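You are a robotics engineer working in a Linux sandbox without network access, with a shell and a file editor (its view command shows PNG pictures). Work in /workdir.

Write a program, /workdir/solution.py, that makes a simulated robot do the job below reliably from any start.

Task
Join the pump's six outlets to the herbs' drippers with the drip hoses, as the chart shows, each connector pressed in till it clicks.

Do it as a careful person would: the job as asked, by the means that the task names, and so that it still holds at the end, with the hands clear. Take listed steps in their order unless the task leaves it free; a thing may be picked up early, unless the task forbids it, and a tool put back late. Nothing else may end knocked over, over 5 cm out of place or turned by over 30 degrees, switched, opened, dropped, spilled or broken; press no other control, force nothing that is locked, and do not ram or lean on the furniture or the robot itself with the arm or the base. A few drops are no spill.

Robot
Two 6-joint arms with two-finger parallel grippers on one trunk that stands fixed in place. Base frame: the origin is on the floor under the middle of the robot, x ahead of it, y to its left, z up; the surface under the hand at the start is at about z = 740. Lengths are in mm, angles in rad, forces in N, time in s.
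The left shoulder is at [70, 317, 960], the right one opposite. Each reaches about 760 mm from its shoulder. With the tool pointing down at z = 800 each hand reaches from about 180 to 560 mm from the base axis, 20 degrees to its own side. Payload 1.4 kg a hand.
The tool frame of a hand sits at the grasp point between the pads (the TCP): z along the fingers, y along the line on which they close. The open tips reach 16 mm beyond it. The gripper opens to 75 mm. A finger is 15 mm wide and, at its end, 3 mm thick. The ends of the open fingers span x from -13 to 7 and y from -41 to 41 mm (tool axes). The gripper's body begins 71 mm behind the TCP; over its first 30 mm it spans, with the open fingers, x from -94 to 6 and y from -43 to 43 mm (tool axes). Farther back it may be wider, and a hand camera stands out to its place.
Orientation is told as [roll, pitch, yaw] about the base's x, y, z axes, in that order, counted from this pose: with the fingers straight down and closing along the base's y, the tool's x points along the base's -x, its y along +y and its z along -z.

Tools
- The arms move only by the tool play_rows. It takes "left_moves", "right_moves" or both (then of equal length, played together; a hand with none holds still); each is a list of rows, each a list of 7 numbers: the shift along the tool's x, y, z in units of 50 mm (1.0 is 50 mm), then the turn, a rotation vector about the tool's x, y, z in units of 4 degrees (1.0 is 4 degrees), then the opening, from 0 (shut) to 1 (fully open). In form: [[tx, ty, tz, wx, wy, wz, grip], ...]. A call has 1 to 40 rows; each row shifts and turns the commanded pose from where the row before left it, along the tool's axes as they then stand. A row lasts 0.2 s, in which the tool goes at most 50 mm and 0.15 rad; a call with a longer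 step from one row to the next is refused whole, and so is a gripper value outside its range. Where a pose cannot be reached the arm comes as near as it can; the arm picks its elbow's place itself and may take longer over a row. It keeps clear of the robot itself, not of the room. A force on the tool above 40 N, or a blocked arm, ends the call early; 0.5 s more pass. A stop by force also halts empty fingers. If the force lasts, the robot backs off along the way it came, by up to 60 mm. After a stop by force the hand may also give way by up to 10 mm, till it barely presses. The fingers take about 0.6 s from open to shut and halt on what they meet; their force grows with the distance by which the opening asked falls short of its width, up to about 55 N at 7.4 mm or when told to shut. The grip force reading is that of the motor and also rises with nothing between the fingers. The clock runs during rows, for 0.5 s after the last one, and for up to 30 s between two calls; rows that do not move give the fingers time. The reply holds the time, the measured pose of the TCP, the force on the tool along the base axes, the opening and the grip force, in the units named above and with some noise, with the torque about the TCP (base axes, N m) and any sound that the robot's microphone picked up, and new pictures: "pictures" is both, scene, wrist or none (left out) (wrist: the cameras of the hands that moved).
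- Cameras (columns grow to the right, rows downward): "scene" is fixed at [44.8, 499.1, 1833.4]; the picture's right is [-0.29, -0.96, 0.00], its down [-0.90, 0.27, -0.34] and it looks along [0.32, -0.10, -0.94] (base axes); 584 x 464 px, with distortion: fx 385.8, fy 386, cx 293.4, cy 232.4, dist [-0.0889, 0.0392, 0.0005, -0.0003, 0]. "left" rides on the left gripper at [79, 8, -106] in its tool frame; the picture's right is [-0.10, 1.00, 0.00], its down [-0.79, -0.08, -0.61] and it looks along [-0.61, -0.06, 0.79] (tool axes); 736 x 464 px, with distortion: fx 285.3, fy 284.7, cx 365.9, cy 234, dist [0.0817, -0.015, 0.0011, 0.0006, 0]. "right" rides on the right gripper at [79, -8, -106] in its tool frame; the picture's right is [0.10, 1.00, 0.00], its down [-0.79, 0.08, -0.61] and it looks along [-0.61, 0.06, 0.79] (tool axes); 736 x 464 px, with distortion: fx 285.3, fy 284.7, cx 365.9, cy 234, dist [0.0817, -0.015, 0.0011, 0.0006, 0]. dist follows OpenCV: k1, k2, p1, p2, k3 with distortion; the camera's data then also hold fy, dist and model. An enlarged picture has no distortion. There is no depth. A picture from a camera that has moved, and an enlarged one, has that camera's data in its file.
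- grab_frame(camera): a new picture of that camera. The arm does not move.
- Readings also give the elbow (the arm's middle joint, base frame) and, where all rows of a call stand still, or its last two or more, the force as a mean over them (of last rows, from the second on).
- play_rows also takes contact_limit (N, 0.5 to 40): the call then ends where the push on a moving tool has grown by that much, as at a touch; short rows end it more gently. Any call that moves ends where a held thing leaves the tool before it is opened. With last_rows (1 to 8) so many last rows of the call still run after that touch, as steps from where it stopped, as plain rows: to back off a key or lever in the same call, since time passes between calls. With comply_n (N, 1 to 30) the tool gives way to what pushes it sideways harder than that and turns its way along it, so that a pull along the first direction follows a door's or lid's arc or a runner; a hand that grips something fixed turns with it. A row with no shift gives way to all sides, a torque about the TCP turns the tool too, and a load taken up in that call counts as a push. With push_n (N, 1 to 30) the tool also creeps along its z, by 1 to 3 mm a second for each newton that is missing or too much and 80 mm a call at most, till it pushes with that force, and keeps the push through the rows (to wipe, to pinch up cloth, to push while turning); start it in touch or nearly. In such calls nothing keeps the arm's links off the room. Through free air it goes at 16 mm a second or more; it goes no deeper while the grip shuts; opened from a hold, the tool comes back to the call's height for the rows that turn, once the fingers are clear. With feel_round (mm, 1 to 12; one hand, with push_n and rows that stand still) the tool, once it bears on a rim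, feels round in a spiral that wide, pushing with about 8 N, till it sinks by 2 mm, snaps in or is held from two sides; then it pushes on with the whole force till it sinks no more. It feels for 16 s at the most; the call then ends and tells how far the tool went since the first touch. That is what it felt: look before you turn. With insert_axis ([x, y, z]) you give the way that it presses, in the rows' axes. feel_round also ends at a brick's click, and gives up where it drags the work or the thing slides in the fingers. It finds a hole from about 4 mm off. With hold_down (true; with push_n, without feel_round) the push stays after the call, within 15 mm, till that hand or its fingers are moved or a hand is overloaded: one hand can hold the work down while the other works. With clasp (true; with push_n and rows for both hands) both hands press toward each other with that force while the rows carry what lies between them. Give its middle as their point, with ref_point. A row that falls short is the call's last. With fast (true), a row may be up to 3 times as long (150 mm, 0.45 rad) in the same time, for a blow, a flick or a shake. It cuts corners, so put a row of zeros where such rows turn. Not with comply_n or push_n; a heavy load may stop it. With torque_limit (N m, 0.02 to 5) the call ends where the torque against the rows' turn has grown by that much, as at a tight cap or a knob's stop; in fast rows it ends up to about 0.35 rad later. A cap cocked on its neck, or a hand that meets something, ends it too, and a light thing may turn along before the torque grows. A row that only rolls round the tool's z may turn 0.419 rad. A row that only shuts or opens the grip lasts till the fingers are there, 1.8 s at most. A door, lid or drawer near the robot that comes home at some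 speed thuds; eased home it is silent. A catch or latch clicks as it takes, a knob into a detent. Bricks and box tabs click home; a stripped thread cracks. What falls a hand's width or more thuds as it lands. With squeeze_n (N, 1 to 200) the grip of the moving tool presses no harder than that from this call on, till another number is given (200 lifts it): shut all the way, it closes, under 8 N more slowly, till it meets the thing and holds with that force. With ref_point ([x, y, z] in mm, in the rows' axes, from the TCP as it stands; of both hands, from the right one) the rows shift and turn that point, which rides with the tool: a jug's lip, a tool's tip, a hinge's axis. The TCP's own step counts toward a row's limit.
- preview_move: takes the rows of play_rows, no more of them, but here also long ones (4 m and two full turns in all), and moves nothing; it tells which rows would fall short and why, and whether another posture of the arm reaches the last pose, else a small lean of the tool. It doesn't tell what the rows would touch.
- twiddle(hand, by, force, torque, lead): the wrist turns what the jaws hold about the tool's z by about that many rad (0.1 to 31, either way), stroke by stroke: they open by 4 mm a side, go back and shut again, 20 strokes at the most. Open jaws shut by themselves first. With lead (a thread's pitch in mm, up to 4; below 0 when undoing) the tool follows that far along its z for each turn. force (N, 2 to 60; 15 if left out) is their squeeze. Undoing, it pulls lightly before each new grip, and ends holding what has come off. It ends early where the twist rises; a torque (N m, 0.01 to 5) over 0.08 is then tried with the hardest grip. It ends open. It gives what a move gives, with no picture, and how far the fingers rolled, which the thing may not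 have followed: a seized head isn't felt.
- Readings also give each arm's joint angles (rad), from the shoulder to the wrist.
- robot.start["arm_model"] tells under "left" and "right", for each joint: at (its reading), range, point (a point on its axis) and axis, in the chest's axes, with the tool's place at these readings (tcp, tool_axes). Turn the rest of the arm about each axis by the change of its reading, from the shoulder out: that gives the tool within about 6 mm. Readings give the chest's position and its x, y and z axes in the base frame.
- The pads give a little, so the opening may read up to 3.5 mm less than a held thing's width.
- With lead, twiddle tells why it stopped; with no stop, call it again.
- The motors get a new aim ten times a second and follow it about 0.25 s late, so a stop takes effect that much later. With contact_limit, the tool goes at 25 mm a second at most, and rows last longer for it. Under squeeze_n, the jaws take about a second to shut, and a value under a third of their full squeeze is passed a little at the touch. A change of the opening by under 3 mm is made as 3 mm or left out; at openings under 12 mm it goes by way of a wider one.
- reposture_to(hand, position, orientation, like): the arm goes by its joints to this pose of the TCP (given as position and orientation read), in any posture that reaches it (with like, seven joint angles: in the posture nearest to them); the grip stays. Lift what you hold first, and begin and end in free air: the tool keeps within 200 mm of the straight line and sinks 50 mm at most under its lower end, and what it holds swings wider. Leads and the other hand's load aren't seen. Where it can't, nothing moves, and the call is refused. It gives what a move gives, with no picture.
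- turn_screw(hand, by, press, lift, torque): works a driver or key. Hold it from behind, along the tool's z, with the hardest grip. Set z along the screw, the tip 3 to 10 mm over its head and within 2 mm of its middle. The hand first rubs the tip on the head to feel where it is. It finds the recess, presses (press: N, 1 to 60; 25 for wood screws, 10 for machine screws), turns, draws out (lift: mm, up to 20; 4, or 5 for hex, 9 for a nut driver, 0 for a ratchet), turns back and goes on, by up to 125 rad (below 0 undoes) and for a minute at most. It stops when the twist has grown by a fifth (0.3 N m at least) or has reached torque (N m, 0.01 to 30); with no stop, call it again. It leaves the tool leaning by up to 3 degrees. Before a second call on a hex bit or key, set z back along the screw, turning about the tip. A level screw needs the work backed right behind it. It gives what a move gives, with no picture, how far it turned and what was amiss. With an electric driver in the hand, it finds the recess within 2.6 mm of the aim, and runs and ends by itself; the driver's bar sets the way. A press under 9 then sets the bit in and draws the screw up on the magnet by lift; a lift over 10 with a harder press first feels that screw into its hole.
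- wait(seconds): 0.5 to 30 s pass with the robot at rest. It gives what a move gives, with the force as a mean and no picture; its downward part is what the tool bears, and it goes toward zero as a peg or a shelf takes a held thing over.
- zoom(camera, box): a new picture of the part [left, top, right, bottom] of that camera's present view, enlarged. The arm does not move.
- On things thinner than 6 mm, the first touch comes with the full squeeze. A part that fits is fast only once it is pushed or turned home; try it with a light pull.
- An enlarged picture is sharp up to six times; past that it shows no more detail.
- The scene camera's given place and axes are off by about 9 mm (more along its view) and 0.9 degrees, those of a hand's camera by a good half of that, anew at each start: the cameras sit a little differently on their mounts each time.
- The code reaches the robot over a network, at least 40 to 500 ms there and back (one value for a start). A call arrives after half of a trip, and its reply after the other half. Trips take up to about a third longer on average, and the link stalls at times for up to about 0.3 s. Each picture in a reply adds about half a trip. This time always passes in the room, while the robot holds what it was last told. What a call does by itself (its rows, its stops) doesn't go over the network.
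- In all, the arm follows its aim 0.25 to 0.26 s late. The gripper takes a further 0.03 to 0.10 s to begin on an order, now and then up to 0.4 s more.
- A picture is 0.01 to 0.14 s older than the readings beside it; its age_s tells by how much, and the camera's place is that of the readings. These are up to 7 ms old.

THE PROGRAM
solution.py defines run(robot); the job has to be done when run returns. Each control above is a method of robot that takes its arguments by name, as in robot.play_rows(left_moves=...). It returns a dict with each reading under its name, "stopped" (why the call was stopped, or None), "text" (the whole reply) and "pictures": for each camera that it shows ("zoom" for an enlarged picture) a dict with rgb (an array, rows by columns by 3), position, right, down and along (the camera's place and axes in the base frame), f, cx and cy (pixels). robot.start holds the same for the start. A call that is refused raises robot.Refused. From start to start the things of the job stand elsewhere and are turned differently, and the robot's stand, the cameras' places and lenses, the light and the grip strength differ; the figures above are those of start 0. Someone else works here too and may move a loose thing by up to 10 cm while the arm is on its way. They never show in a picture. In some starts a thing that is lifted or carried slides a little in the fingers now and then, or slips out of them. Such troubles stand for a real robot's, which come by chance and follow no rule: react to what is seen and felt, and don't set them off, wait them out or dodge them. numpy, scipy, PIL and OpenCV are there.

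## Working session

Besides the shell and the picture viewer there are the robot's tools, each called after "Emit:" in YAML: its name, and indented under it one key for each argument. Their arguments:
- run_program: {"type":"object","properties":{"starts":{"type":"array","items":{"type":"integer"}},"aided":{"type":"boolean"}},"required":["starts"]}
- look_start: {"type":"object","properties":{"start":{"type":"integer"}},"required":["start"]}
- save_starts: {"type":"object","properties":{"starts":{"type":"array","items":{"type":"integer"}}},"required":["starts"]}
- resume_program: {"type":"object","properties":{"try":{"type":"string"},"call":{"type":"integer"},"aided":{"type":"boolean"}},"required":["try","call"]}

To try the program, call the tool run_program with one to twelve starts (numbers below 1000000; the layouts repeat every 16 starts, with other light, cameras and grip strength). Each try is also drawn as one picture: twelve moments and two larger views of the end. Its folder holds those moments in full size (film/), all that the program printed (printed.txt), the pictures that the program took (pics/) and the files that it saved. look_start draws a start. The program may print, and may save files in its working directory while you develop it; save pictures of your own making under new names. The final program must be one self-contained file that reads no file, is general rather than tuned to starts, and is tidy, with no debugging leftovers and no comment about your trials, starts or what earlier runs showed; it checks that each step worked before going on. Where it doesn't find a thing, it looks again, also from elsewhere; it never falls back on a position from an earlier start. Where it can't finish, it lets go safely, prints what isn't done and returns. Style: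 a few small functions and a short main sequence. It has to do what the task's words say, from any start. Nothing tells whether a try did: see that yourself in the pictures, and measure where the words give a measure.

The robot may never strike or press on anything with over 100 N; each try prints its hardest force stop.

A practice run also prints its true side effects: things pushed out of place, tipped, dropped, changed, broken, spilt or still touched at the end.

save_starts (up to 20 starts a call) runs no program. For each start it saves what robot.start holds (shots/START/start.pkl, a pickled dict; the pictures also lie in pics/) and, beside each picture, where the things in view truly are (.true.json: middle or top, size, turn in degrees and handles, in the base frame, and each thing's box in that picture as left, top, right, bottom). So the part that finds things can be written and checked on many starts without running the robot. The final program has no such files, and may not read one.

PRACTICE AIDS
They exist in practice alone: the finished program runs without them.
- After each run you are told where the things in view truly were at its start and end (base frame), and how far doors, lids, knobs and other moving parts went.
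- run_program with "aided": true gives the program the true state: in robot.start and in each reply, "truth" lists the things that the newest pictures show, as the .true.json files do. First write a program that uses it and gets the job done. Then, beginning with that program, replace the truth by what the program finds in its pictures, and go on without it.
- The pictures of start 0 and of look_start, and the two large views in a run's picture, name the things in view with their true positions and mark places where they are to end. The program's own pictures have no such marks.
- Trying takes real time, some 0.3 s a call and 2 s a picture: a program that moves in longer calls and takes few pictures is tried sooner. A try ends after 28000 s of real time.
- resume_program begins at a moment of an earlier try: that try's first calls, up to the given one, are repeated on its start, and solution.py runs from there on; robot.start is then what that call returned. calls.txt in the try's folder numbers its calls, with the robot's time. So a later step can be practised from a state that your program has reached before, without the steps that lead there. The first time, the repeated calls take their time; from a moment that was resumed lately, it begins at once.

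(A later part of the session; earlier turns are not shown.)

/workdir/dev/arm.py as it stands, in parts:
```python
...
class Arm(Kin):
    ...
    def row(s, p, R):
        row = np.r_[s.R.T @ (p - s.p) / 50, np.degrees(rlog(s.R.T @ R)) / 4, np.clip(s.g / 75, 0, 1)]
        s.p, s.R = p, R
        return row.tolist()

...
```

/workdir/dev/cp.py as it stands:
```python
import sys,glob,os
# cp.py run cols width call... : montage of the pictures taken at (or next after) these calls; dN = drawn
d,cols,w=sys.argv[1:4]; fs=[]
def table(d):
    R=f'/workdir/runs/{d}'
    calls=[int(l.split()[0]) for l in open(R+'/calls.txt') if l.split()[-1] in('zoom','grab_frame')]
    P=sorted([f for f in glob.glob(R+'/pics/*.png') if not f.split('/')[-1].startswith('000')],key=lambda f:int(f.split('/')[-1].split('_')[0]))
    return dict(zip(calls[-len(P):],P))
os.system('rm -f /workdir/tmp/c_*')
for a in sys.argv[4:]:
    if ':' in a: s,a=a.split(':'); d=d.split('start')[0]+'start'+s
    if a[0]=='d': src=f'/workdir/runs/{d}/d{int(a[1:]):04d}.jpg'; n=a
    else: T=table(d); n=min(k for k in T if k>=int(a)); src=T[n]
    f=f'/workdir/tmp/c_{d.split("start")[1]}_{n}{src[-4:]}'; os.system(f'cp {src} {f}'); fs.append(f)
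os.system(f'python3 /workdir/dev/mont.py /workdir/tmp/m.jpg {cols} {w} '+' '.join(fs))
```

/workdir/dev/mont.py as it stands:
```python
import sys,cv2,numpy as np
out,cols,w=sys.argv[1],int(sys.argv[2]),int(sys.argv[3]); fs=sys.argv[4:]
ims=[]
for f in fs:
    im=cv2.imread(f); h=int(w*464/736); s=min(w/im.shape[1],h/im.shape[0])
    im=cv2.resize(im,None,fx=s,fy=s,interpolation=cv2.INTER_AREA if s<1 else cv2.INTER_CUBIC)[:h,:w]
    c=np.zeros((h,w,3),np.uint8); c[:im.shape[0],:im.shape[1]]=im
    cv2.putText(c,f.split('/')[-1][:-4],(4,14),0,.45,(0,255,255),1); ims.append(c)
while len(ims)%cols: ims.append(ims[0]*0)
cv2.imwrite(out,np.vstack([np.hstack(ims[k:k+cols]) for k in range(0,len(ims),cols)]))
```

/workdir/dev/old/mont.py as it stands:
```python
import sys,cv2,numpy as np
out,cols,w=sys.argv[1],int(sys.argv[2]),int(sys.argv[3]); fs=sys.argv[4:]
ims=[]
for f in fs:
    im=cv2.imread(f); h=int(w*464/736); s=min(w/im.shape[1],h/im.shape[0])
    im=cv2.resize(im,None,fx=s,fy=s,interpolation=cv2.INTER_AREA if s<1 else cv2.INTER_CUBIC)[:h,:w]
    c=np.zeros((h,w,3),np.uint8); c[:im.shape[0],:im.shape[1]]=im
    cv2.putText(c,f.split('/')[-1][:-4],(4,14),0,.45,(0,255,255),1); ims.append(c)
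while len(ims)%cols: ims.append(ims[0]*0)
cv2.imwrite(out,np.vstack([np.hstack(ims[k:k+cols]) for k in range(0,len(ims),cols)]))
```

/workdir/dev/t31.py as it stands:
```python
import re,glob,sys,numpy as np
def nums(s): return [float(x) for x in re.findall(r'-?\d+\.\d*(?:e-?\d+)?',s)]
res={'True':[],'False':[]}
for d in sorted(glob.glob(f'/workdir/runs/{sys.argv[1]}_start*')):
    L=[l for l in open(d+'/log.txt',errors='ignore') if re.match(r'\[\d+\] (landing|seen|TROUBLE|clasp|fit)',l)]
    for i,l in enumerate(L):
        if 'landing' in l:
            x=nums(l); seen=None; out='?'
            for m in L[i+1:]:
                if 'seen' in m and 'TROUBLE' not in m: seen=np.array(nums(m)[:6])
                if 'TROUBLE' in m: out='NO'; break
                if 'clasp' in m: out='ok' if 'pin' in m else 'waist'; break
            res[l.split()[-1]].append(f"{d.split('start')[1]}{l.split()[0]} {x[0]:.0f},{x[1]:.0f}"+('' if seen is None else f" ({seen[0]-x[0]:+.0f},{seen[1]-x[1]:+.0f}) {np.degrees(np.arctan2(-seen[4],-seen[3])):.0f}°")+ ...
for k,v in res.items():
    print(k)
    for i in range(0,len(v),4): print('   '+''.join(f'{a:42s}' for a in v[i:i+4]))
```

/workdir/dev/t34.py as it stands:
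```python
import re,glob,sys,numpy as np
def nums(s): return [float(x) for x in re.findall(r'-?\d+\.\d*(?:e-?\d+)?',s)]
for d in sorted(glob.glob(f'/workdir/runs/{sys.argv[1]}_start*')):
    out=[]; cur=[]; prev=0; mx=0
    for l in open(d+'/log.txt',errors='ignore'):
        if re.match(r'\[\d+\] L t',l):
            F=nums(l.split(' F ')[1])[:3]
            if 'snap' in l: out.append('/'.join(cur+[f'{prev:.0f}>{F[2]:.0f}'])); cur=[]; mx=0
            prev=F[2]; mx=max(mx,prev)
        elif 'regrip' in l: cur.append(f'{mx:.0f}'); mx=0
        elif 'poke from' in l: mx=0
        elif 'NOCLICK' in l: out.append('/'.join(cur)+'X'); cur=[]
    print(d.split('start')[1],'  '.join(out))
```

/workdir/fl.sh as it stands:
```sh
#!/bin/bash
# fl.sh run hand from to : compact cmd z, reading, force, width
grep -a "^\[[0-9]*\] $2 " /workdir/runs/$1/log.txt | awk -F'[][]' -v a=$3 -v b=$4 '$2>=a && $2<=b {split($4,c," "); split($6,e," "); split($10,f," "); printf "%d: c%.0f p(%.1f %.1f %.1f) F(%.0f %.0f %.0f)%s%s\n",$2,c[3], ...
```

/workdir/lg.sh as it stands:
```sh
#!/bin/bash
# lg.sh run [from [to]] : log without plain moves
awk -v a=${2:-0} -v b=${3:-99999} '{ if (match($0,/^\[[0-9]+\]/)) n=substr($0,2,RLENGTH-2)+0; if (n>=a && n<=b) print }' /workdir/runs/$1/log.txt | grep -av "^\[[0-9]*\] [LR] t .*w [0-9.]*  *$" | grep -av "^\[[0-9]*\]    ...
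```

Emit:
run_program:
  starts: [48,49,52,53,54,55,56,57,58,61,62,47]
  aided: true

```text
start 48: the program ran to its end; ended at 1587 s after 918 calls; force stops 0; side effects: none; picture: runs/043_start48/film.png
truly, at the start (base frame, mm): drip hose middle [376.0, -34.0, 743.0]; hose connector middle [292.0, -78.0, 747.0], turned 93.0 degrees; hose connector middle [281.0, -40.0, 747.0], turned -72.0 degrees; drip hose middle [314.0, 666.0, 742.0]; hose connector middle [318.0, 762.0, 747.0], turned -16.0 degrees; hose connector middle [357.0, 752.0, 747.0], turned 168.0 degrees; drip hose middle [398.0, 677.0, 742.0]; hose connector middle [402.0, 773.0, 747.0], turned -17.0 degrees; hose connector middle [441.0, 763.0, 747.0], turned 168.0 degrees; drip hose middle [505.0, 661.0, 742.0]; hose connector middle [486.0, 754.0, 747.0], turned -3.0 degrees; hose connector middle [526.0, 754.0, 747.0], turned -178.0 degrees; drip hose middle [444.0, -9.0, 743.0]; hose connector middle [356.0, 28.0, 747.0], turned 48.0 degrees; hose connector middle [379.0, 61.0, 747.0], turned -81.0 degrees; drip hose middle [515.0, -126.0, 742.0]
truly, at the end (base frame, mm): drip hose middle [387.0, 294.0, 832.0]; hose connector middle [313.0, 271.0, 808.0], turned 138.0 degrees; hose connector middle [390.0, 361.0, 833.0], turned -36.0 degrees; drip hose middle [334.0, 218.0, 873.0]; hose connector middle [315.0, 312.0, 807.0], turned 54.0 degrees; hose connector middle [380.0, 163.0, 833.0], turned -8.0 degrees; drip hose middle [352.0, 290.0, 871.0]; hose connector middle [387.0, 295.0, 833.0], turned -15.0 degrees; hose connector middle [318.0, 352.0, 807.0], turned -104.0 degrees; drip hose middle [378.0, 192.0, 845.0]; hose connector middle [312.0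, 232.0, 807.0], turned 76.0 degrees; hose connector middle [384.0, 229.0, 833.0], turned -13.0 degrees; drip hose middle [398.0, 430.0, 837.0]; hose connector middle [320.0, 392.0, 807.0], turned 143.0 degrees; hose connector middle [397.0, 493.0, 833.0], turned -18.0 degrees; drip hose middle [395.0, 401.0, 844.0]

start 49: the program ran to its end; ended at 1582 s after 976 calls; force stops 0; side effects: none; picture: runs/043_start49/film.png
truly, at the start (base frame, mm): drip hose middle [499.0, -119.0, 744.0]; hose connector middle [406.0, -120.0, 748.0], turned 54.0 degrees; hose connector middle [408.0, -95.0, 747.0], turned 74.0 degrees; drip hose middle [387.0, 600.0, 742.0]; hose connector middle [377.0, 695.0, 747.0], turned -9.0 degrees; hose connector middle [417.0, 691.0, 747.0], turned 176.0 degrees; drip hose middle [476.0, 627.0, 742.0]; hose connector middle [455.0, 720.0, 747.0], turned -1.0 degrees; hose connector middle [495.0, 721.0, 747.0], turned -177.0 degrees; drip hose middle [570.0, 619.0, 742.0]; hose connector middle [540.0, 709.0, 747.0], turned 4.0 degrees; hose connector middle [580.0, 714.0, 747.0], turned -171.0 degrees; drip hose middle [520.0, -33.0, 742.0]; hose connector middle [425.0, -45.0, 747.0], turned 83.0 degrees; hose connector middle [429.0, -5.0, 747.0], turned -93.0 degrees; drip hose middle [440.0, -155.0, 743.0]
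truly, at the end (base frame, mm): drip hose middle [421.0, 359.0, 838.0]; hose connector middle [350.0, 310.0, 807.0], turned 140.0 degrees; hose connector middle [409.0, 422.0, 833.0], turned -30.0 degrees; drip hose middle [392.0, 210.0, 860.0]; hose connector middle [433.0, 226.0, 833.0], turned -16.0 degrees; hose connector middle [355.0, 271.0, 807.0], turned -106.0 degrees; drip hose middle [450.0, 134.0, 846.0]; hose connector middle [440.0, 160.0, 833.0], turned -16.0 degrees; hose connector middle [369.0, 151.0, 807.0], turned -69.0 degrees; drip hose middle [397.0, 161.0, 882.0]; hose connector middle [448.0, 95.0, 834.0], turned -16.0 degrees; hose connector middle [359.0, 230.0, 807.0], turned -131.0 degrees; drip hose middle [427.0, 333.0, 842.0]; hose connector middle [417.0, 357.0, 833.0], turned -16.0 degrees; hose connector middle [346.0, 349.0, 807.0], turned -54.0 degrees; drip hose middle [440.0, 228.0, 851.0]

start 52: the program ran to its end; ended at 1323 s after 889 calls; force stops 0; side effects: none; picture: runs/043_start52/film.png
truly, at the start (base frame, mm): drip hose middle [349.0, -40.0, 743.0]; hose connector middle [253.0, -49.0, 747.0], turned 80.0 degrees; hose connector middle [260.0, -9.0, 747.0], turned 53.0 degrees; drip hose middle [341.0, 655.0, 742.0]; hose connector middle [336.0, 751.0, 747.0], turned -12.0 degrees; hose connector middle [376.0, 744.0, 747.0], turned 173.0 degrees; drip hose middle [430.0, 663.0, 742.0]; hose connector middle [410.0, 756.0, 747.0], turned -2.0 degrees; hose connector middle [450.0, 756.0, 747.0], turned -178.0 degrees; drip hose middle [498.0, 663.0, 742.0]; hose connector middle [478.0, 756.0, 747.0], turned -2.0 degrees; hose connector middle [518.0, 756.0, 747.0], turned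 -178.0 degrees; drip hose middle [522.0, 37.0, 742.0]; hose connector middle [427.0, 25.0, 747.0], turned 84.0 degrees; hose connector middle [430.0, 65.0, 747.0], turned -93.0 degrees; drip hose middle [435.0, -43.0, 743.0]
truly, at the end (base frame, mm): drip hose middle [384.0, 447.0, 850.0]; hose connector middle [380.0, 515.0, 833.0], turned -20.0 degrees; hose connector middle [306.0, 412.0, 807.0], turned 7.0 degrees; drip hose middle [365.0, 306.0, 841.0]; hose connector middle [305.0, 371.0, 807.0], turned 20.0 degrees; hose connector middle [375.0, 317.0, 834.0], turned -14.0 degrees; drip hose middle [381.0, 227.0, 842.0]; hose connector middle [374.0, 251.0, 833.0], turned -13.0 degrees; hose connector middle [302.0, 252.0, 807.0], turned -52.0 degrees; drip hose middle [326.0, 253.0, 882.0]; hose connector middle [303.0, 331.0, 807.0], turned 48.0 degrees; hose connector middle [372.0, 185.0, 833.0], turned -13.0 degrees; drip hose middle [386.0, 425.0, 843.0]; hose connector middle [378.0, 449.0, 834.0], turned -27.0 degrees; hose connector middle [307.0, 452.0, 807.0], turned -58.0 degrees; drip hose middle [376.0, 317.0, 829.0]

start 53: the program ran to its end; ended at 1578 s after 964 calls; force stops 0; side effects: none; picture: runs/043_start53/film.png
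truly, at the start (base frame, mm): drip hose middle [370.0, -88.0, 743.0]; hose connector middle [276.0, -105.0, 747.0], turned 9.0 degrees; hose connector middle [277.0, -65.0, 747.0], turned -91.0 degrees; drip hose middle [312.0, 659.0, 742.0]; hose connector middle [311.0, 755.0, 747.0], turned -14.0 degrees; hose connector middle [350.0, 747.0, 747.0], turned 171.0 degrees; drip hose middle [406.0, 676.0, 742.0]; hose connector middle [394.0, 771.0, 747.0], turned -7.0 degrees; hose connector middle [434.0, 768.0, 747.0], turned 178.0 degrees; drip hose middle [514.0, 663.0, 742.0]; hose connector middle [486.0, 754.0, 747.0], turned 3.0 degrees; hose connector middle [526.0, 758.0, 747.0], turned -173.0 degrees; drip hose middle [501.0, 30.0, 742.0]; hose connector middle [415.0, -12.0, 747.0], turned 102.0 degrees; hose connector middle [405.0, 27.0, 747.0], turned -73.0 degrees; drip hose middle [481.0, -115.0, 743.0]
truly, at the end (base frame, mm): drip hose middle [397.0, 399.0, 845.0]; hose connector middle [323.0, 428.0, 807.0], turned 98.0 degrees; hose connector middle [395.0, 427.0, 833.0], turned -26.0 degrees; drip hose middle [362.0, 240.0, 888.0]; hose connector middle [396.0, 164.0, 833.0], turned -24.0 degrees; hose connector middle [323.0, 308.0, 807.0], turned -105.0 degrees; drip hose middle [387.0, 283.0, 844.0]; hose connector middle [324.0, 348.0, 807.0], turned 19.0 degrees; hose connector middle [396.0, 295.0, 833.0], turned -23.0 degrees; drip hose middle [403.0, 201.0, 846.0]; hose connector middle [396.0, 229.0, 833.0], turned -20.0 degrees; hose connector middle [324.0, 228.0, 807.0], turned -57.0 degrees; drip hose middle [404.0, 428.0, 842.0]; hose connector middle [323.0, 388.0, 807.0], turned 101.0 degrees; hose connector middle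 [395.0, 493.0, 833.0], turned -29.0 degrees; drip hose middle [397.0, 295.0, 830.0]

start 54: the program ran to its end; ended at 1104 s after 825 calls; force stops 0; side effects: none; picture: runs/043_start54/film.png
truly, at the start (base frame, mm): drip hose middle [323.0, -15.0, 742.0]; hose connector middle [240.0, -62.0, 747.0], turned 105.0 degrees; hose connector middle [228.0, -24.0, 747.0], turned -70.0 degrees; drip hose middle [303.0, 720.0, 742.0]; hose connector middle [278.0, 812.0, 747.0], turned 1.0 degrees; hose connector middle [318.0, 814.0, 747.0], turned -174.0 degrees; drip hose middle [382.0, 723.0, 743.0]; hose connector middle [358.0, 815.0, 747.0], turned -1.0 degrees; hose connector middle [398.0, 817.0, 747.0], turned -168.0 degrees; drip hose middle [436.0, 726.0, 743.0]; hose connector middle [442.0, 821.0, 747.0], turned 163.0 degrees; hose connector middle [480.0, 810.0, 747.0], turned 168.0 degrees; drip hose middle [460.0, 132.0, 742.0]; hose connector middle [379.0, 82.0, 747.0], turned 107.0 degrees; hose connector middle [365.0, 120.0, 747.0], turned -68.0 degrees; drip hose middle [412.0, -69.0, 742.0]
truly, at the end (base frame, mm): drip hose middle [319.0, -4.0, 743.0]; hose connector middle [239.0, -60.0, 747.0], turned 95.0 degrees; hose connector middle [227.0, -23.0, 747.0], turned -31.0 degrees; drip hose middle [303.0, 720.0, 742.0]; hose connector middle [278.0, 812.0, 747.0], turned 1.0 degrees; hose connector middle [318.0, 814.0, 747.0], turned -174.0 degrees; drip hose middle [382.0, 723.0, 743.0]; hose connector middle [358.0, 815.0, 747.0], turned -1.0 degrees; hose connector middle [398.0, 817.0, 747.0], turned -168.0 degrees; drip hose middle [436.0, 726.0, 743.0]; hose connector middle [442.0, 821.0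, 747.0], turned 163.0 degrees; hose connector middle [480.0, 810.0, 747.0], turned 168.0 degrees; drip hose middle [336.0, 494.0, 851.0]; hose connector middle [332.0, 559.0, 833.0], turned -17.0 degrees; hose connector middle [256.0, 456.0, 807.0], turned -5.0 degrees; drip hose middle [438.0, -37.0, 747.0]
The job is not finished: a hose takes too many steps.
Outlet 1 is not joined to its dripper.
Outlet 3 is not joined to its dripper.
Outlet 4 is not joined to its dripper.
Outlet 5 is not joined to its dripper.
Outlet 6 is not joined to its dripper.

start 55: the program ran to its end; ended at 1373 s after 936 calls; force stops 0; side effects: none; picture: runs/043_start55/film.png
truly, at the start (base frame, mm): drip hose middle [402.0, -15.0, 742.0]; hose connector middle [308.0, -35.0, 747.0], turned 88.0 degrees; hose connector middle [308.0, 5.0, 747.0], turned -88.0 degrees; drip hose middle [254.0, 717.0, 742.0]; hose connector middle [270.0, 811.0, 747.0], turned -24.0 degrees; hose connector middle [307.0, 797.0, 747.0], turned 161.0 degrees; drip hose middle [365.0, 719.0, 742.0]; hose connector middle [352.0, 813.0, 747.0], turned -6.0 degrees; hose connector middle [392.0, 811.0, 747.0], turned 178.0 degrees; drip hose middle [446.0, 713.0, 742.0]; hose connector middle [430.0, 807.0, 747.0], turned -5.0 degrees; hose connector middle [471.0, 805.0, 747.0], turned -180.0 degrees; drip hose middle [322.0, 48.0, 742.0]; hose connector middle [230.0, 21.0, 747.0], turned 93.0 degrees; hose connector middle [227.0, 61.0, 747.0], turned -83.0 degrees; drip hose middle [466.0, -83.0, 742.0]
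truly, at the end (base frame, mm): drip hose middle [325.0, 421.0, 844.0]; hose connector middle [255.0, 452.0, 807.0], turned 114.0 degrees; hose connector middle [326.0, 447.0, 834.0], turned -27.0 degrees; drip hose middle [310.0, 307.0, 857.0]; hose connector middle [250.0, 372.0, 807.0], turned 60.0 degrees; hose connector middle [318.0, 315.0, 833.0], turned -18.0 degrees; drip hose middle [279.0, 263.0, 889.0]; hose connector middle [310.0, 184.0, 833.0], turned -10.0 degrees; hose connector middle [246.0, 333.0, 807.0], turned -127.0 degrees; drip hose middle [320.0, 229.0, 840.0]; hose connector middle [243.0, 253.0, 807.0], turned 93.0 degrees; hose connector middle [314.0, 249.0, 833.0], turned -11.0 degrees; drip hose middle [328.0, 449.0, 838.0]; hose connector middle [252.0, 413.0, 807.0], turned 169.0 degrees; hose connector middle [330.0, 513.0, 833.0], turned -29.0 degrees; drip hose middle [325.0, 315.0, 850.0]

start 56: the program ran to its end; ended at 617 s after 456 calls; force stops 0; side effects: dp hose6 a is still touched; picture: runs/043_start56/film.png
truly, at the start (base frame, mm): drip hose middle [355.0, -112.0, 742.0]; hose connector middle [263.0, -88.0, 747.0], turned 62.0 degrees; hose connector middle [281.0, -52.0, 747.0], turned -115.0 degrees; drip hose middle [294.0, 661.0, 742.0]; hose connector middle [315.0, 755.0, 747.0], turned -27.0 degrees; hose connector middle [351.0, 738.0, 747.0], turned 158.0 degrees; drip hose middle [419.0, 674.0, 742.0]; hose connector middle [403.0, 768.0, 747.0], turned -5.0 degrees; hose connector middle [443.0, 766.0, 747.0], turned -180.0 degrees; drip hose middle [510.0, 678.0, 742.0]; hose connector middle [482.0, 770.0, 747.0], turned 2.0 degrees; hose connector middle [522.0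, 773.0, 747.0], turned -173.0 degrees; drip hose middle [500.0, 23.0, 742.0]; hose connector middle [414.0, -19.0, 747.0], turned 101.0 degrees; hose connector middle [405.0, 20.0, 747.0], turned -74.0 degrees; drip hose middle [431.0, -120.0, 744.0]
truly, at the end (base frame, mm): drip hose middle [387.0, 417.0, 848.0]; hose connector middle [319.0, 455.0, 807.0], turned 93.0 degrees; hose connector middle [391.0, 448.0, 833.0], turned -31.0 degrees; drip hose middle [294.0, 661.0, 742.0]; hose connector middle [315.0, 755.0, 747.0], turned -27.0 degrees; hose connector middle [351.0, 738.0, 747.0], turned 158.0 degrees; drip hose middle [419.0, 674.0, 742.0]; hose connector middle [403.0, 768.0, 747.0], turned -5.0 degrees; hose connector middle [443.0, 766.0, 747.0], turned -180.0 degrees; drip hose middle [510.0, 678.0, 742.0]; hose connector middle [482.0, 770.0, 747.0], turned 2.0 degrees; hose connector middle [522.0, 773.0, 747.0], turned -173.0 degrees; drip hose middle [397.0, 452.0, 838.0]; hose connector middle [316.0, 415.0, 807.0], turned 129.0 degrees; hose connector middle [397.0, 513.0, 834.0], turned -21.0 degrees; drip hose middle [409.0, -4.0, 784.0]
The job is not finished: the right hand fell short.
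Outlet 3 is not joined to its dripper.
Outlet 4 is not joined to its dripper.
Outlet 5 is not joined to its dripper.
Outlet 6 is not joined to its dripper.

start 57: the program ran to its end; ended at 33 s after 26 calls; force stops 0; side effects: none; picture: runs/043_start57/film.png
truly, at the start (base frame, mm): drip hose middle [402.0, -16.0, 742.0]; hose connector middle [308.0, -35.0, 747.0], turned 87.0 degrees; hose connector middle [308.0, 5.0, 747.0], turned -88.0 degrees; drip hose middle [289.0, 716.0, 742.0]; hose connector middle [265.0, 809.0, 747.0], turned 0.0 degrees; hose connector middle [305.0, 811.0, 747.0], turned -175.0 degrees; drip hose middle [352.0, 725.0, 742.0]; hose connector middle [340.0, 820.0, 747.0], turned -8.0 degrees; hose connector middle [380.0, 816.0, 747.0], turned 177.0 degrees; drip hose middle [448.0, 715.0, 742.0]; hose connector middle [430.0, 808.0, 747.0], turned -3.0 degrees; hose connector middle [471.0, 808.0, 747.0], turned -179.0 degrees; drip hose middle [456.0, 39.0, 742.0]; hose connector middle [363.0, 61.0, 747.0], turned 63.0 degrees; hose connector middle [380.0, 97.0, 747.0], turned -113.0 degrees; drip hose middle [319.0, -90.0, 742.0]
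truly, at the end (base frame, mm): drip hose middle [402.0, -16.0, 742.0]; hose connector middle [308.0, -35.0, 747.0], turned 87.0 degrees; hose connector middle [308.0, 5.0, 747.0], turned -88.0 degrees; drip hose middle [289.0, 716.0, 742.0]; hose connector middle [265.0, 809.0, 747.0], turned 0.0 degrees; hose connector middle [305.0, 811.0, 747.0], turned -175.0 degrees; drip hose middle [352.0, 725.0, 742.0]; hose connector middle [340.0, 820.0, 747.0], turned -8.0 degrees; hose connector middle [380.0, 816.0, 747.0], turned 177.0 degrees; drip hose middle [448.0, 715.0, 742.0]; hose connector middle [430.0, 808.0, 747.0], turned -3.0 degrees; hose connector middle [471.0, 808.0, 747.0], turned -179.0 degrees; drip hose middle [456.0, 39.0, 742.0]; hose connector middle [363.0, 61.0, 747.0], turned 63.0 degrees; hose connector middle [380.0, 97.0, 747.0], turned -113.0 degrees; drip hose middle [319.0, -90.0, 742.0]
The job is not finished: the pump is not to be seen.

start 58: the program ran to its end; ended at 1755 s after 1009 calls; force stops 0; side effects: none; picture: runs/043_start58/film.png
truly, at the start (base frame, mm): drip hose middle [367.0, -82.0, 745.0]; hose connector middle [276.0, -115.0, 747.0], turned 93.0 degrees; hose connector middle [273.0, -75.0, 747.0], turned 95.0 degrees; drip hose middle [356.0, 638.0, 742.0]; hose connector middle [320.0, 727.0, 747.0], turned 8.0 degrees; hose connector middle [360.0, 734.0, 747.0], turned -167.0 degrees; drip hose middle [430.0, 661.0, 742.0]; hose connector middle [404.0, 753.0, 747.0], turned 1.0 degrees; hose connector middle [445.0, 756.0, 747.0], turned -174.0 degrees; drip hose middle [507.0, 678.0, 742.0]; hose connector middle [486.0, 771.0, 747.0], turned -2.0 degrees; hose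 connector middle [527.0, 771.0, 747.0], turned -177.0 degrees; drip hose middle [410.0, -57.0, 743.0]; hose connector middle [322.0, -18.0, 747.0], turned 50.0 degrees; hose connector middle [346.0, 14.0, 747.0], turned -125.0 degrees; drip hose middle [469.0, -134.0, 743.0]
truly, at the end (base frame, mm): drip hose middle [387.0, 256.0, 831.0]; hose connector middle [313.0, 230.0, 807.0], turned 150.0 degrees; hose connector middle [387.0, 323.0, 833.0], turned -34.0 degrees; drip hose middle [351.0, 252.0, 865.0]; hose connector middle [386.0, 257.0, 833.0], turned -14.0 degrees; hose connector middle [315.0, 311.0, 807.0], turned -113.0 degrees; drip hose middle [387.0, 161.0, 845.0]; hose connector middle [314.0, 191.0, 807.0], turned 99.0 degrees; hose connector middle [385.0, 191.0, 833.0], turned -26.0 degrees; drip hose middle [345.0, 195.0, 891.0]; hose connector middle [314.0, 270.0, 807.0], turned 27.0 degrees; hose connector middle [384.0, 125.0, 833.0], turned -21.0 degrees; drip hose middle [397.0, 391.0, 849.0]; hose connector middle [389.0, 455.0, 833.0], turned -18.0 degrees; hose connector middle [316.0, 351.0, 807.0], turned -11.0 degrees; drip hose middle [393.0, 363.0, 844.0]

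start 61: the program ran to its end; ended at 1422 s after 994 calls; force stops 0; side effects: none; picture: runs/043_start61/film.png
truly, at the start (base frame, mm): drip hose middle [513.0, -68.0, 743.0]; hose connector middle [420.0, -91.0, 747.0], turned 38.0 degrees; hose connector middle [420.0, -51.0, 747.0], turned -40.0 degrees; drip hose middle [340.0, 670.0, 742.0]; hose connector middle [323.0, 764.0, 747.0], turned -4.0 degrees; hose connector middle [363.0, 763.0, 747.0], turned -179.0 degrees; drip hose middle [427.0, 659.0, 742.0]; hose connector middle [405.0, 752.0, 747.0], turned -1.0 degrees; hose connector middle [445.0, 753.0, 747.0], turned -176.0 degrees; drip hose middle [500.0, 678.0, 742.0]; hose connector middle [476.0, 771.0, 747.0], turned 0.0 degrees; hose connector middle [517.0, 772.0, 747.0], turned -176.0 degrees; drip hose middle [440.0, -11.0, 744.0]; hose connector middle [348.0, 17.0, 747.0], turned -119.0 degrees; hose connector middle [368.0, 52.0, 747.0], turned -114.0 degrees; drip hose middle [381.0, -103.0, 742.0]
truly, at the end (base frame, mm): drip hose middle [366.0, 418.0, 847.0]; hose connector middle [289.0, 439.0, 807.0], turned 99.0 degrees; hose connector middle [361.0, 442.0, 834.0], turned -17.0 degrees; drip hose middle [357.0, 298.0, 849.0]; hose connector middle [293.0, 359.0, 807.0], turned 100.0 degrees; hose connector middle [367.0, 310.0, 833.0], turned -23.0 degrees; drip hose middle [367.0, 205.0, 846.0]; hose connector middle [298.0, 239.0, 808.0], turned 82.0 degrees; hose connector middle [370.0, 244.0, 833.0], turned -21.0 degrees; drip hose middle [316.0, 233.0, 878.0]; hose connector middle [294.0, 319.0, 807.0], turned 52.0 degrees; hose connector middle [373.0, 178.0, 833.0], turned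 -21.0 degrees; drip hose middle [371.0, 316.0, 838.0]; hose connector middle [364.0, 375.0, 833.0], turned 150.0 degrees; hose connector middle [297.0, 279.0, 807.0], turned -63.0 degrees; drip hose middle [368.0, 439.0, 849.0]

start 62: the program ran to its end; ended at 1638 s after 1011 calls; force stops 0; side effects: none; picture: runs/043_start62/film.png
truly, at the start (base frame, mm): drip hose middle [452.0, -63.0, 744.0]; hose connector middle [358.0, -85.0, 747.0], turned 75.0 degrees; hose connector middle [358.0, -45.0, 747.0], turned -43.0 degrees; drip hose middle [359.0, 640.0, 742.0]; hose connector middle [321.0, 728.0, 747.0], turned 9.0 degrees; hose connector middle [361.0, 737.0, 747.0], turned -166.0 degrees; drip hose middle [416.0, 677.0, 742.0]; hose connector middle [397.0, 772.0, 747.0], turned -4.0 degrees; hose connector middle [437.0, 770.0, 747.0], turned -177.0 degrees; drip hose middle [498.0, 663.0, 742.0]; hose connector middle [478.0, 756.0, 747.0], turned -2.0 degrees; hose connector middle [518.0, 756.0, 747.0], turned -178.0 degrees; drip hose middle [394.0, -14.0, 743.0]; hose connector middle [301.0, 12.0, 747.0], turned 58.0 degrees; hose connector middle [321.0, 47.0, 747.0], turned -101.0 degrees; drip hose middle [452.0, -133.0, 742.0]
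truly, at the end (base frame, mm): drip hose middle [390.0, 420.0, 846.0]; hose connector middle [313.0, 440.0, 807.0], turned 99.0 degrees; hose connector middle [385.0, 443.0, 833.0], turned -29.0 degrees; drip hose middle [357.0, 252.0, 891.0]; hose connector middle [397.0, 179.0, 834.0], turned -25.0 degrees; hose connector middle [318.0, 320.0, 807.0], turned -102.0 degrees; drip hose middle [359.0, 307.0, 867.0]; hose connector middle [391.0, 311.0, 833.0], turned -26.0 degrees; hose connector middle [317.0, 361.0, 808.0], turned -111.0 degrees; drip hose middle [399.0, 217.0, 845.0]; hose connector middle [322.0, 240.0, 808.0], turned 103.0 degrees; hose connector middle [394.0, 245.0, 833.0], turned -12.0 degrees; drip hose middle [393.0, 442.0, 848.0]; hose connector middle [382.0, 508.0, 833.0], turned -19.0 degrees; hose connector middle [315.0, 400.0, 807.0], turned -9.0 degrees; drip hose middle [391.0, 309.0, 831.0]

start 47: the program ran to its end; ended at 1994 s after 1103 calls; force stops 1, the hardest at 40 N; side effects: none; picture: runs/043_start47/film.png
truly, at the start (base frame, mm): drip hose middle [383.0, -74.0, 742.0]; hose connector middle [289.0, -89.0, 747.0], turned 85.0 degrees; hose connector middle [291.0, -49.0, 747.0], turned -91.0 degrees; drip hose middle [354.0, 678.0, 742.0]; hose connector middle [326.0, 769.0, 747.0], turned 3.0 degrees; hose connector middle [367.0, 772.0, 747.0], turned -173.0 degrees; drip hose middle [434.0, 680.0, 742.0]; hose connector middle [406.0, 771.0, 747.0], turned 3.0 degrees; hose connector middle [446.0, 775.0, 747.0], turned -172.0 degrees; drip hose middle [505.0, 668.0, 742.0]; hose connector middle [487.0, 761.0, 747.0], turned -3.0 degrees; hose connector middle [527.0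, 761.0, 747.0], turned -179.0 degrees; drip hose middle [456.0, -11.0, 742.0]; hose connector middle [364.0, 16.0, 747.0], turned 59.0 degrees; hose connector middle [384.0, 52.0, 747.0], turned -116.0 degrees; drip hose middle [503.0, -178.0, 742.0]
truly, at the end (base frame, mm): drip hose middle [373.0, 386.0, 853.0]; hose connector middle [380.0, 425.0, 833.0], turned -14.0 degrees; hose connector middle [308.0, 430.0, 807.0], turned -61.0 degrees; drip hose middle [363.0, 283.0, 841.0]; hose connector middle [304.0, 350.0, 807.0], turned 40.0 degrees; hose connector middle [373.0, 293.0, 833.0], turned -19.0 degrees; drip hose middle [375.0, 202.0, 843.0]; hose connector middle [369.0, 227.0, 833.0], turned -18.0 degrees; hose connector middle [297.0, 230.0, 807.0], turned -59.0 degrees; drip hose middle [319.0, 215.0, 871.0]; hose connector middle [301.0, 310.0, 807.0], turned 54.0 degrees; hose connector middle [365.0, 161.0, 833.0], turned -27.0 degrees; drip hose middle [386.0, 419.0, 854.0]; hose connector middle [384.0, 491.0, 833.0], turned -41.0 degrees; hose connector middle [306.0, 390.0, 808.0], turned -12.0 degrees; drip hose middle [373.0, 291.0, 830.0]
```

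```bash
cd /workdir; cat > tr.sh <<'E'
#!/bin/bash
for d in /workdir/runs/$1_start*; do echo "== ${d##*start}"; grep -a "TROUBLE\|NOCLICK\|leant\|pop\|CAUGHT \[a\|passed its limit" $d/log.txt | sed 's/advance>//; s/cmd.*w [0-9.]* //; s/stopped in row.*passed its limit//; s/(the readings.*measured one//' | cut -c1-130 | uniq -c -f1 | sed 's/^ *1 //; s/^ *//'; done
E
chmod +x tr.sh; ./tr.sh 043; python3 dev/t34.py 043; python3 dev/t31.py 043; W=200 ./lg.sh 043_start57
```

```text
== 47
[345] TROUBLE the right hand missed the pin of a connector fetch>take_first_end>pick_pin>clasp
[768] L t 1385.2 28 (left hand): the force on the tool passed its limit at 40 N (the readings are from after the stop); the comman
[768] TROUBLE  at 40 N  fetch>lay_down>route>play
== 48
[880] TROUBLE the right hand fell short hand_over>route>play
== 49
== 52
== 53
== 54
== 55
[898] TROUBLE the right hand fell short hand_over>route>play
== 56
2 [408] TROUBLE the right hand fell short take_second_end>turn_out>lift_any>pick_waist>reach_down>line>route>play
8 [428] TROUBLE the right hand fell short recover>withdraw>line>route>play
== 57
== 58
== 61
== 62
47 16>18  19>-6  19>9  18>5  18>8  18>10  16>20  18>9  10>16  16>22  18>11  20>16
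48 18>13  16>19  18>13  20>10  20>16  14>17  22>13  18>12  21>15  19>12  20/11>14  21>9
49 17>12  18>10  21>13  18>5  21/10>14  22>14  19/8>14  19>10  21>15  18>12  20>14  18>14
52 20>18  11>14  18/12>14  17>24  18/11>15  20>8  16>17  17>8  21>18  18>7  17>20  21/19>12
53 18>15  17>14  21>13  16>20  19>12  14>20  22>12  16>19  12>16  15>15  21>14  21/16>20
54 18>13  7>16
55 21>12  23>14  12>18  17>12  20>10  18>1  19>12  18>6  19>10  19>17  20>11  18>7
56 20>4  18>12  21/15>14  21>14
57 
58 17>10  19>18  18>12  18>16  19>12  22>12  20>13  21>10  18/14>15  18>13  18>12  19>11
61 22>16  19>7  18>12  17>10  20>16  19>9  21/16>17  18>15  20/9>11  16>15  24>14  20/13>15
62 18/12>14  18>7  18/14>15  22>9  21/8>14  19>10  18>16  19>-4  20>10  8>17  19/6>15  23/16>19
True
   47[117] 330,-165 (-29,+19) 56° ok         47[831] 345,-165 (+2,+24) 78° ok          48[519] 330,-158 (-1,+37) 78° ok          49[236] 355,-238 (+3,+74) 81° ok          
   49[366] 355,-238 (+7,+106) 77° ok         49[527] 355,-238 (+11,+105) 83° ok        49[696] 355,-238 (+12,+104) 83° ok        49[859] 355,-238 (+17,+94) 91° ok         
   52[114] 353,-143 (+10,+29) 66° ok         52[229] 323,-143 (+6,+25) 69° ok          52[647] 323,-143 (+8,+22) 72° ok          53[852] 338,-160 (+30,+39) 73° ok         
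   54[97] 345,-103 (+3,-6) 85° ok            55[383] 330,-140 (+7,+11) 74° ok          55[838] 315,-140 (-29,+21) 63° ok         56[399] 330,-141 (-67,+58) 38° NO         
   58[133] 366,-202 (+38,+43) 89° ok         58[578] 336,-182 (+51,+91) 68° ok         61[134] 295,-150 (-26,+33) 62° ok         61[550] 340,-150 (+99,-38) 101° ok        
   62[130] 347,-148 (+27,+39) 72° ok         62[561] 332,-148 (+41,+60) 74° ok         62[887] 332,-148 (+28,+25) 77° ok         
False
   47[240] 345,-165 (-36,+13) 58° ok         47[484] 345,-165 (+61,+36) 41° ok         47[640] 330,-165 (+67,+49) 63° ok         47[1020] 345,-165 (-28,-23) 40° ok        
   48[114] 330,-158 (+47,+24) 67° ok         48[250] 345,-158 (-25,-19) 38° ok         48[371] 330,-158 (+75,+53) 41° ok         48[667] 345,-158 (+68,+58) 60° ok         
   48[811] 345,-158 (-26,-17) 49° ok         49[120] 355,-238 (-36,-18) 53° ok         52[354] 353,-143 (+77,+59) 40° ok         52[506] 323,-143 (-9,-11) 50° ok          
   52[788] 353,-143 (-28,-17) 37° ok         53[118] 338,-160 (-10,+8) 43° ok          53[241] 338,-160 (+13,-4) 31° ok          53[374] 323,-160 (+22,+4) 38° ok          
   53[535] 338,-160 (-9,+7) 43° ok           53[695] 338,-160 (+1,+23) 63° ok          55[135] 345,-140 (+5,-36) 40° ok          55[266] 330,-140 (+4,-28) 32° ok          
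   55[538] 330,-140 (-11,-34) 49° ok         55[687] 330,-140 (-12,-35) 53° ok         56[120] 315,-141 (+56,+50) 77° ok         56[263] 330,-141 (+8,-12) 57° ok          
   56[416] 330,-141 (-58,+38) 45° NO         58[252] 321,-182 (+99,+57) 55° ok         58[392] 381,-202 (+7,-22) 29° ok          58[731] 321,-202 (-4,-19) 45° ok          
   58[888] 321,-182 (+112,+71) 61° ok        61[259] 295,-150 (+23,+16) 46° ok         61[405] 325,-130 (-3,-13) 39° ok          61[726] 325,-150 (-15,-27) 44° ok         
   61[886] 340,-150 (-23,-24) 37° ok         62[267] 347,-148 (-18,-38) 34° ok         62[406] 332,-148 (+21,-18) 36° ok         62[735] 332,-148 (+11,-22) 50° ok         
[2] fingertips [ 6.9 -31. 16. ] [22.3 35.25 16. ] 0.9539622641509458 [3.15 2.29]
[4] fingertips [ 6.5 -31. 16. ] [ 6.4 30.85 16. ] 1.0218270008084098 [3.58 3.88]
[6] fingertips [ 15.2 -48.85 16. ] [ 6.7 36.15 16. ] 0.743529411764708 [1.78 2.68]
[8] fingertips [ 7. -31.4 16. ] [ 7.2 35.85 16. ] 0.9397769516728648 [3.85 3.57]
[10] pump [259.06 386.92 794.16] [-0.89 -3.2 2.71] [ 0 1 2 3 4 5 6 7 8 9 10 11]
[12] pump [260.04 352.21 795.1 ] [-0.98 -0.02 2.81] [0 1 2 3 4]
[14] pump [482.81 230.86 811.45] [ 0.57 -0.01 -0.56] [1 5]
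[16] pump [259.61 388.48 795.72] [-0.6 -3.8 2.53] [ 0 1 2 3 4 5 6 7 8 9 10 11]
[18] pump [259.92 351.76 795.44] [-0.85 -0.01 2.58] [0 1 2 3 4]
[20] pump [257.89 385.54 792.01] [-1. -2.85 2.58] [ 0 1 2 3 4 5 6 7 8 9 10 11]
[22] pump [260.44 351.01 794.84] [-1.05 -0.01 2.63] [0 1 2 3 4]
[24] pump [485.64 324.22 821.24] [0.38 0.01 2.22] [0 1 3 4]
```

```bash
cd /workdir && W=210 ./lg.sh 043_start56 399 434; ./fl.sh 043_start56 R 405 434; echo; W=170 ./lg.sh 043_start54 185 290 | grep -v "fit \[";  echo; W=200 ./lg.sh 043_start47 745 775| grep -v "fit \["; ./fl.sh 043_start47 L 760 775; python3 dev/cp.py 043_start57 3 560 12 54:190 215 245 47:769 56:429
```

```text
[399] landing (([ 330. , -140.98, 740. ]), 55) 0.34506481578447107 True
[403] seen (([251.03, -96.7 , 740.78]), ([-0.84, -0.54, 0.03])) 0.0 []
[405] seen (([250.55, -93.07, 738.61]), ([-0.84, -0.54, 0.05])) 0.0 []
[407] seen (([263.12, -83.09, 737.86]), ([-0.79, -0.61, 0.06])) 0.0 []
[408] R t 564.8 8 cmd [275.7 -73.3 815.7] err [ -0.4 -19.8 15.3] [ 3.5 -2.6 3.1] F [-2.3 -0.5 0. ] w 28.0 ['right hand: row 8 (row 8: the arm would meet the other arm; short by 21.0 mm and 0.087 rad)']
[408] TROUBLE the right hand fell short advance>take_second_end>turn_out>lift_any>pick_waist>reach_down>line>route>play
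[416] landing (([ 330. , -140.98, 740. ]), 55) 0.3458237856463278 False
[420] seen (([ 262.01, -123.14, 741.07]), ([-0.73, -0.69, -0.02])) 0.0 []
[422] seen (([ 260.67, -118.56, 738.51]), ([-0.71, -0.7 , 0.01])) 0.0 []
[424] seen (([ 271.54, -103.09, 736.48]), ([-0.7 , -0.71, 0.05])) 0.0 []
[425] R t 594.7 8 cmd [282.7 -91.8 814.4] err [ -0.7 -10.1 11.2] [ 3.5 -2.1 1.6] F [-1.5 -0.8 0.5] w 28.0 ['right hand: row 8 (row 8: the arm would meet the other arm; short by 19.0 mm and 0.07 rad)']
[425] TROUBLE the right hand fell short advance>take_second_end>turn_out>lift_any>pick_waist>reach_down>line>route>play
[428] R t 596.8 5 cmd [286.2 -98.6 915.3] err [ -4.1 -3.2 -89.7] [0. 0. 0.] F [-1.4 -0.7 0. ] w 28.0 ['right hand: row 1 (row 1: the arm would meet the other arm; short by 19.0 mm and 0.0 rad)']
[428] TROUBLE the right hand fell short recover>withdraw>line>route>play
[431] R t 598.8 5 cmd [286.3 -98.5 915.3] err [ -4.1 -3.3 -89.7] [0. 0. 0.] F [-0.8 -1.1 0. ] w 28.0 ['right hand: row 1 (row 1: the arm would meet the other arm; short by 19.0 mm and 0.0 rad)']
[431] TROUBLE the right hand fell short recover>withdraw>line>route>play
[434] R t 600.9 5 cmd [286.4 -98.5 915.3] err [ -4.2 -3.3 -89.7] [0. 0. 0.] F [-1. -1.3 0.9] w 28.0 ['right hand: row 1 (row 1: the arm would meet the other arm; short by 18.0 mm and 0.0 rad)']
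[434] TROUBLE the right hand fell short recover>withdraw>line>route>play
408: c816 p(275.3 -93.1 831.0) F(-2 -0 0) w 28.0 'right hand out of reach, approached as far as the arm can: row 8 (row 8: the arm would meet the other arm; short by 21.0 mm and 0.087 rad)'	410: c831 p(275.3 -93.1 831.0) F(-1 -1 0) w 28.0 	411: c921 p(280.2 -88.2 918.9) F(2 1 -0) w 28.0 
412: c1060 p(323.1 -347.1 1058.6) F(1 -0 -1) w 28.0 	413: c970 p(264.3 -254.6 969.2) F(-0 -1 1) w 0.0 	425: c814 p(282.0 -101.9 825.6) F(-2 -1 0) w 28.0 'right hand out of reach, approached as far as the arm can: row 8 (row 8: the arm would meet the other arm; short by 19.0 mm and 0.07 rad)'
427: c826 p(282.1 -101.8 825.6) F(-1 -1 1) w 28.0 	428: c915 p(282.1 -101.8 825.6) F(-1 -1 0) w 28.0 'right hand out of reach, approached as far as the arm can: row 1 (row 1: the arm would meet the other arm; short by 19.0 mm and 0.0 rad)'	430: c826 p(282.1 -101.8 825.6) F(-1 -0 1) w 28.0 
431: c915 p(282.2 -101.8 825.6) F(-1 -1 0) w 28.0 'right hand out of reach, approached as far as the arm can: row 1 (row 1: the arm would meet the other arm; short by 19.0 mm and 0.0 rad)'	433: c826 p(282.2 -101.8 825.6) F(-2 -1 0) w 28.0 	434: c915 p(282.2 -101.8 825.6) F(-1 -1 1) w 28.0 'right hand out of reach, approached as far as the arm can: row 1 (row 1: the arm would meet the other arm; short by 18.0 mm and 0.0 rad)'

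[185] option (([485.95, 62.85, 739.56]), ([-0.91, 0.41, 0.02]), -32) 0.060287414497931235
[194] clasp waist (([13.4 , -0.17, 9.43]), ([0.99, 0. , 0.12]))
[203] lying (([328.19, -31.92, 741.38]), ([-1. , -0.01, 0. ])) 0.0
[203] lying (([342.71, -84.73, 746.13]), ([-1. , -0.05, -0.08])) 0.0
[203] option (([342.71, -84.73, 746.13]), ([-1. , -0.05, -0.08]), -24) 0.008738772428543762
[203] option (([328.19, -31.92, 741.38]), ([-1. , -0.01, 0. ]), -24) -0.1384549558901202
[212] clasp waist (([13.57, -0.71, 10.13]), ([ 0.98, -0. , 0.21]))
[221] lying (([329.95, -55.47, 744.04]), ([-0.97, -0.25, 0.02])) 0.12893684
[221] lying (([345.2 , -89.31, 746.86]), ([-0.99, -0.07, -0.08])) 0.0
[221] option (([345.2 , -89.31, 746.86]), ([-0.99, -0.07, -0.08]), -24) 0.03577070187017825
[221] option (([329.95, -55.47, 744.04]), ([-0.97, -0.25, 0.02]), -24) -1.3635331244816848
[230] clasp waist (([11.92, 0.25, 10.41]), ([ 0.97, -0. , 0.23]))
[239] lying (([329.75, -53.66, 743.17]), ([-0.98, -0.19, 0.02])) 0.14109877
[239] lying (([342.6 , -85.39, 748.28]), ([-1. , 0.02, -0.08])) 0.0
[239] option (([342.6 , -85.39, 748.28]), ([-1. , 0.02, -0.08]), -24) 0.005843258088614495
[239] option (([329.75, -53.66, 743.17]), ([-0.98, -0.19, 0.02]), -24) -1.507482445147855
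[248] clasp waist (([12.8 , 0.94, 10.21]), ([ 0.97, -0. , 0.25]))
[257] lying (([325.7 , -61.96, 736.56]), ([-0.91, -0.41, -0.01])) 0.0
[257] lying (([346.2 , -88.67, 746.6 ]), ([-0.98, -0.2 , -0.08])) 0.0
[257] option (([346.2 , -88.67, 746.6 ]), ([-0.98, -0.2 , -0.08]), -24) 0.0714570897790452
[262] option (([325.7 , -61.96, 736.56]), ([-0.91, -0.41, -0.01]), -24) -0.03243715934884392
[271] clasp waist (([12.4 , -0.23, 9.91]), ([0.97, 0. , 0.25]))
[280] lying (([324.52, -26.35, 738.64]), ([-1. , 0.01, -0.01])) 0.0
[280] lying (([343. , -85.5 , 745.16]), ([-0.99, -0.09, -0.08])) 0.0
[280] option (([343. , -85.5 , 745.16]), ([-0.99, -0.09, -0.08]), -24) 0.015549577845524715
[280] option (([324.52, -26.35, 738.64]), ([-1. , 0.01, -0.01]), -24) -0.17504271034529384
[289] clasp waist (([11.87, 0.39, 9.94]), ([ 0.97, -0. , 0.26]))

[745] JOINED 2 9
[755] lying (([457.14, 801.46, 753.39]), ([-0.09, 1. , 0.02])) 0.0
[755] lying (([497.36, 786.31, 757.89]), ([0.03, 1. , 0.01])) 0.0
[755] lying (([415.49, 795.87, 754.49]), ([-0.08, 1. , 0.01])) 0.09106426
[755] lying (([536.33, 784.6 , 761.02]), ([0.03, 1. , 0.02])) 0.0018746862
[763] clasp waist (([-8.16, -0.29, 22.14]), ([-0.73, 0. , 0.69]))
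[768] L t 1385.2 28 cmd [ 360. -125. 770.3] err [-0.4 -2.6 10. ] [-0.4 -0. 0.2] F [ 0.8 -0.7 -1. ] w 13.0 stopped in row 28 (left hand): the force on the tool passed its limit at 40 N (the readings ar
[768] TROUBLE stopped in row 28 (left hand): the force on the tool passed its limit at 40 N (the readings are from after the stop); the commanded pose is now the measured one advance>fetch>lay_down>ro
760: c766 p(403.8 774.3 767.3) F(0 -1 0) w 28.1 	761: c764 p(404.3 773.9 765.0) F(0 0 1) w 28.1 	762: c761 p(404.2 774.3 763.9) F(-1 -2 2) w 27.8 
763: c759 p(403.7 774.1 762.8) F(-2 -4 6) w 27.8 	764: c759 p(405.0 774.8 762.8) F(-2 -3 4) w 13.0 	765: c799 p(403.3 772.2 797.1) F(2 2 -2) w 13.0 
766: c980 p(404.8 773.4 980.7) F(-1 -2 -1) w 13.0 	767: c1340 p(260.2 12.4 1339.0) F(-0 0 0) w 13.0 	768: c770 p(359.6 -127.6 780.3) F(1 -1 -1) w 13.0 stopped in row 28 (left hand): the force on the tool passed its limit at 40 N 
773: c1070 p(357.5 -126.4 1069.0) F(-3 4 -3) w 13.0 	774: c770 p(360.3 -122.9 769.0) F(-2 1 2) w 13.0 	775: c770 p(360.4 -123.1 768.9) F(-2 2 0) w 40.1 
```

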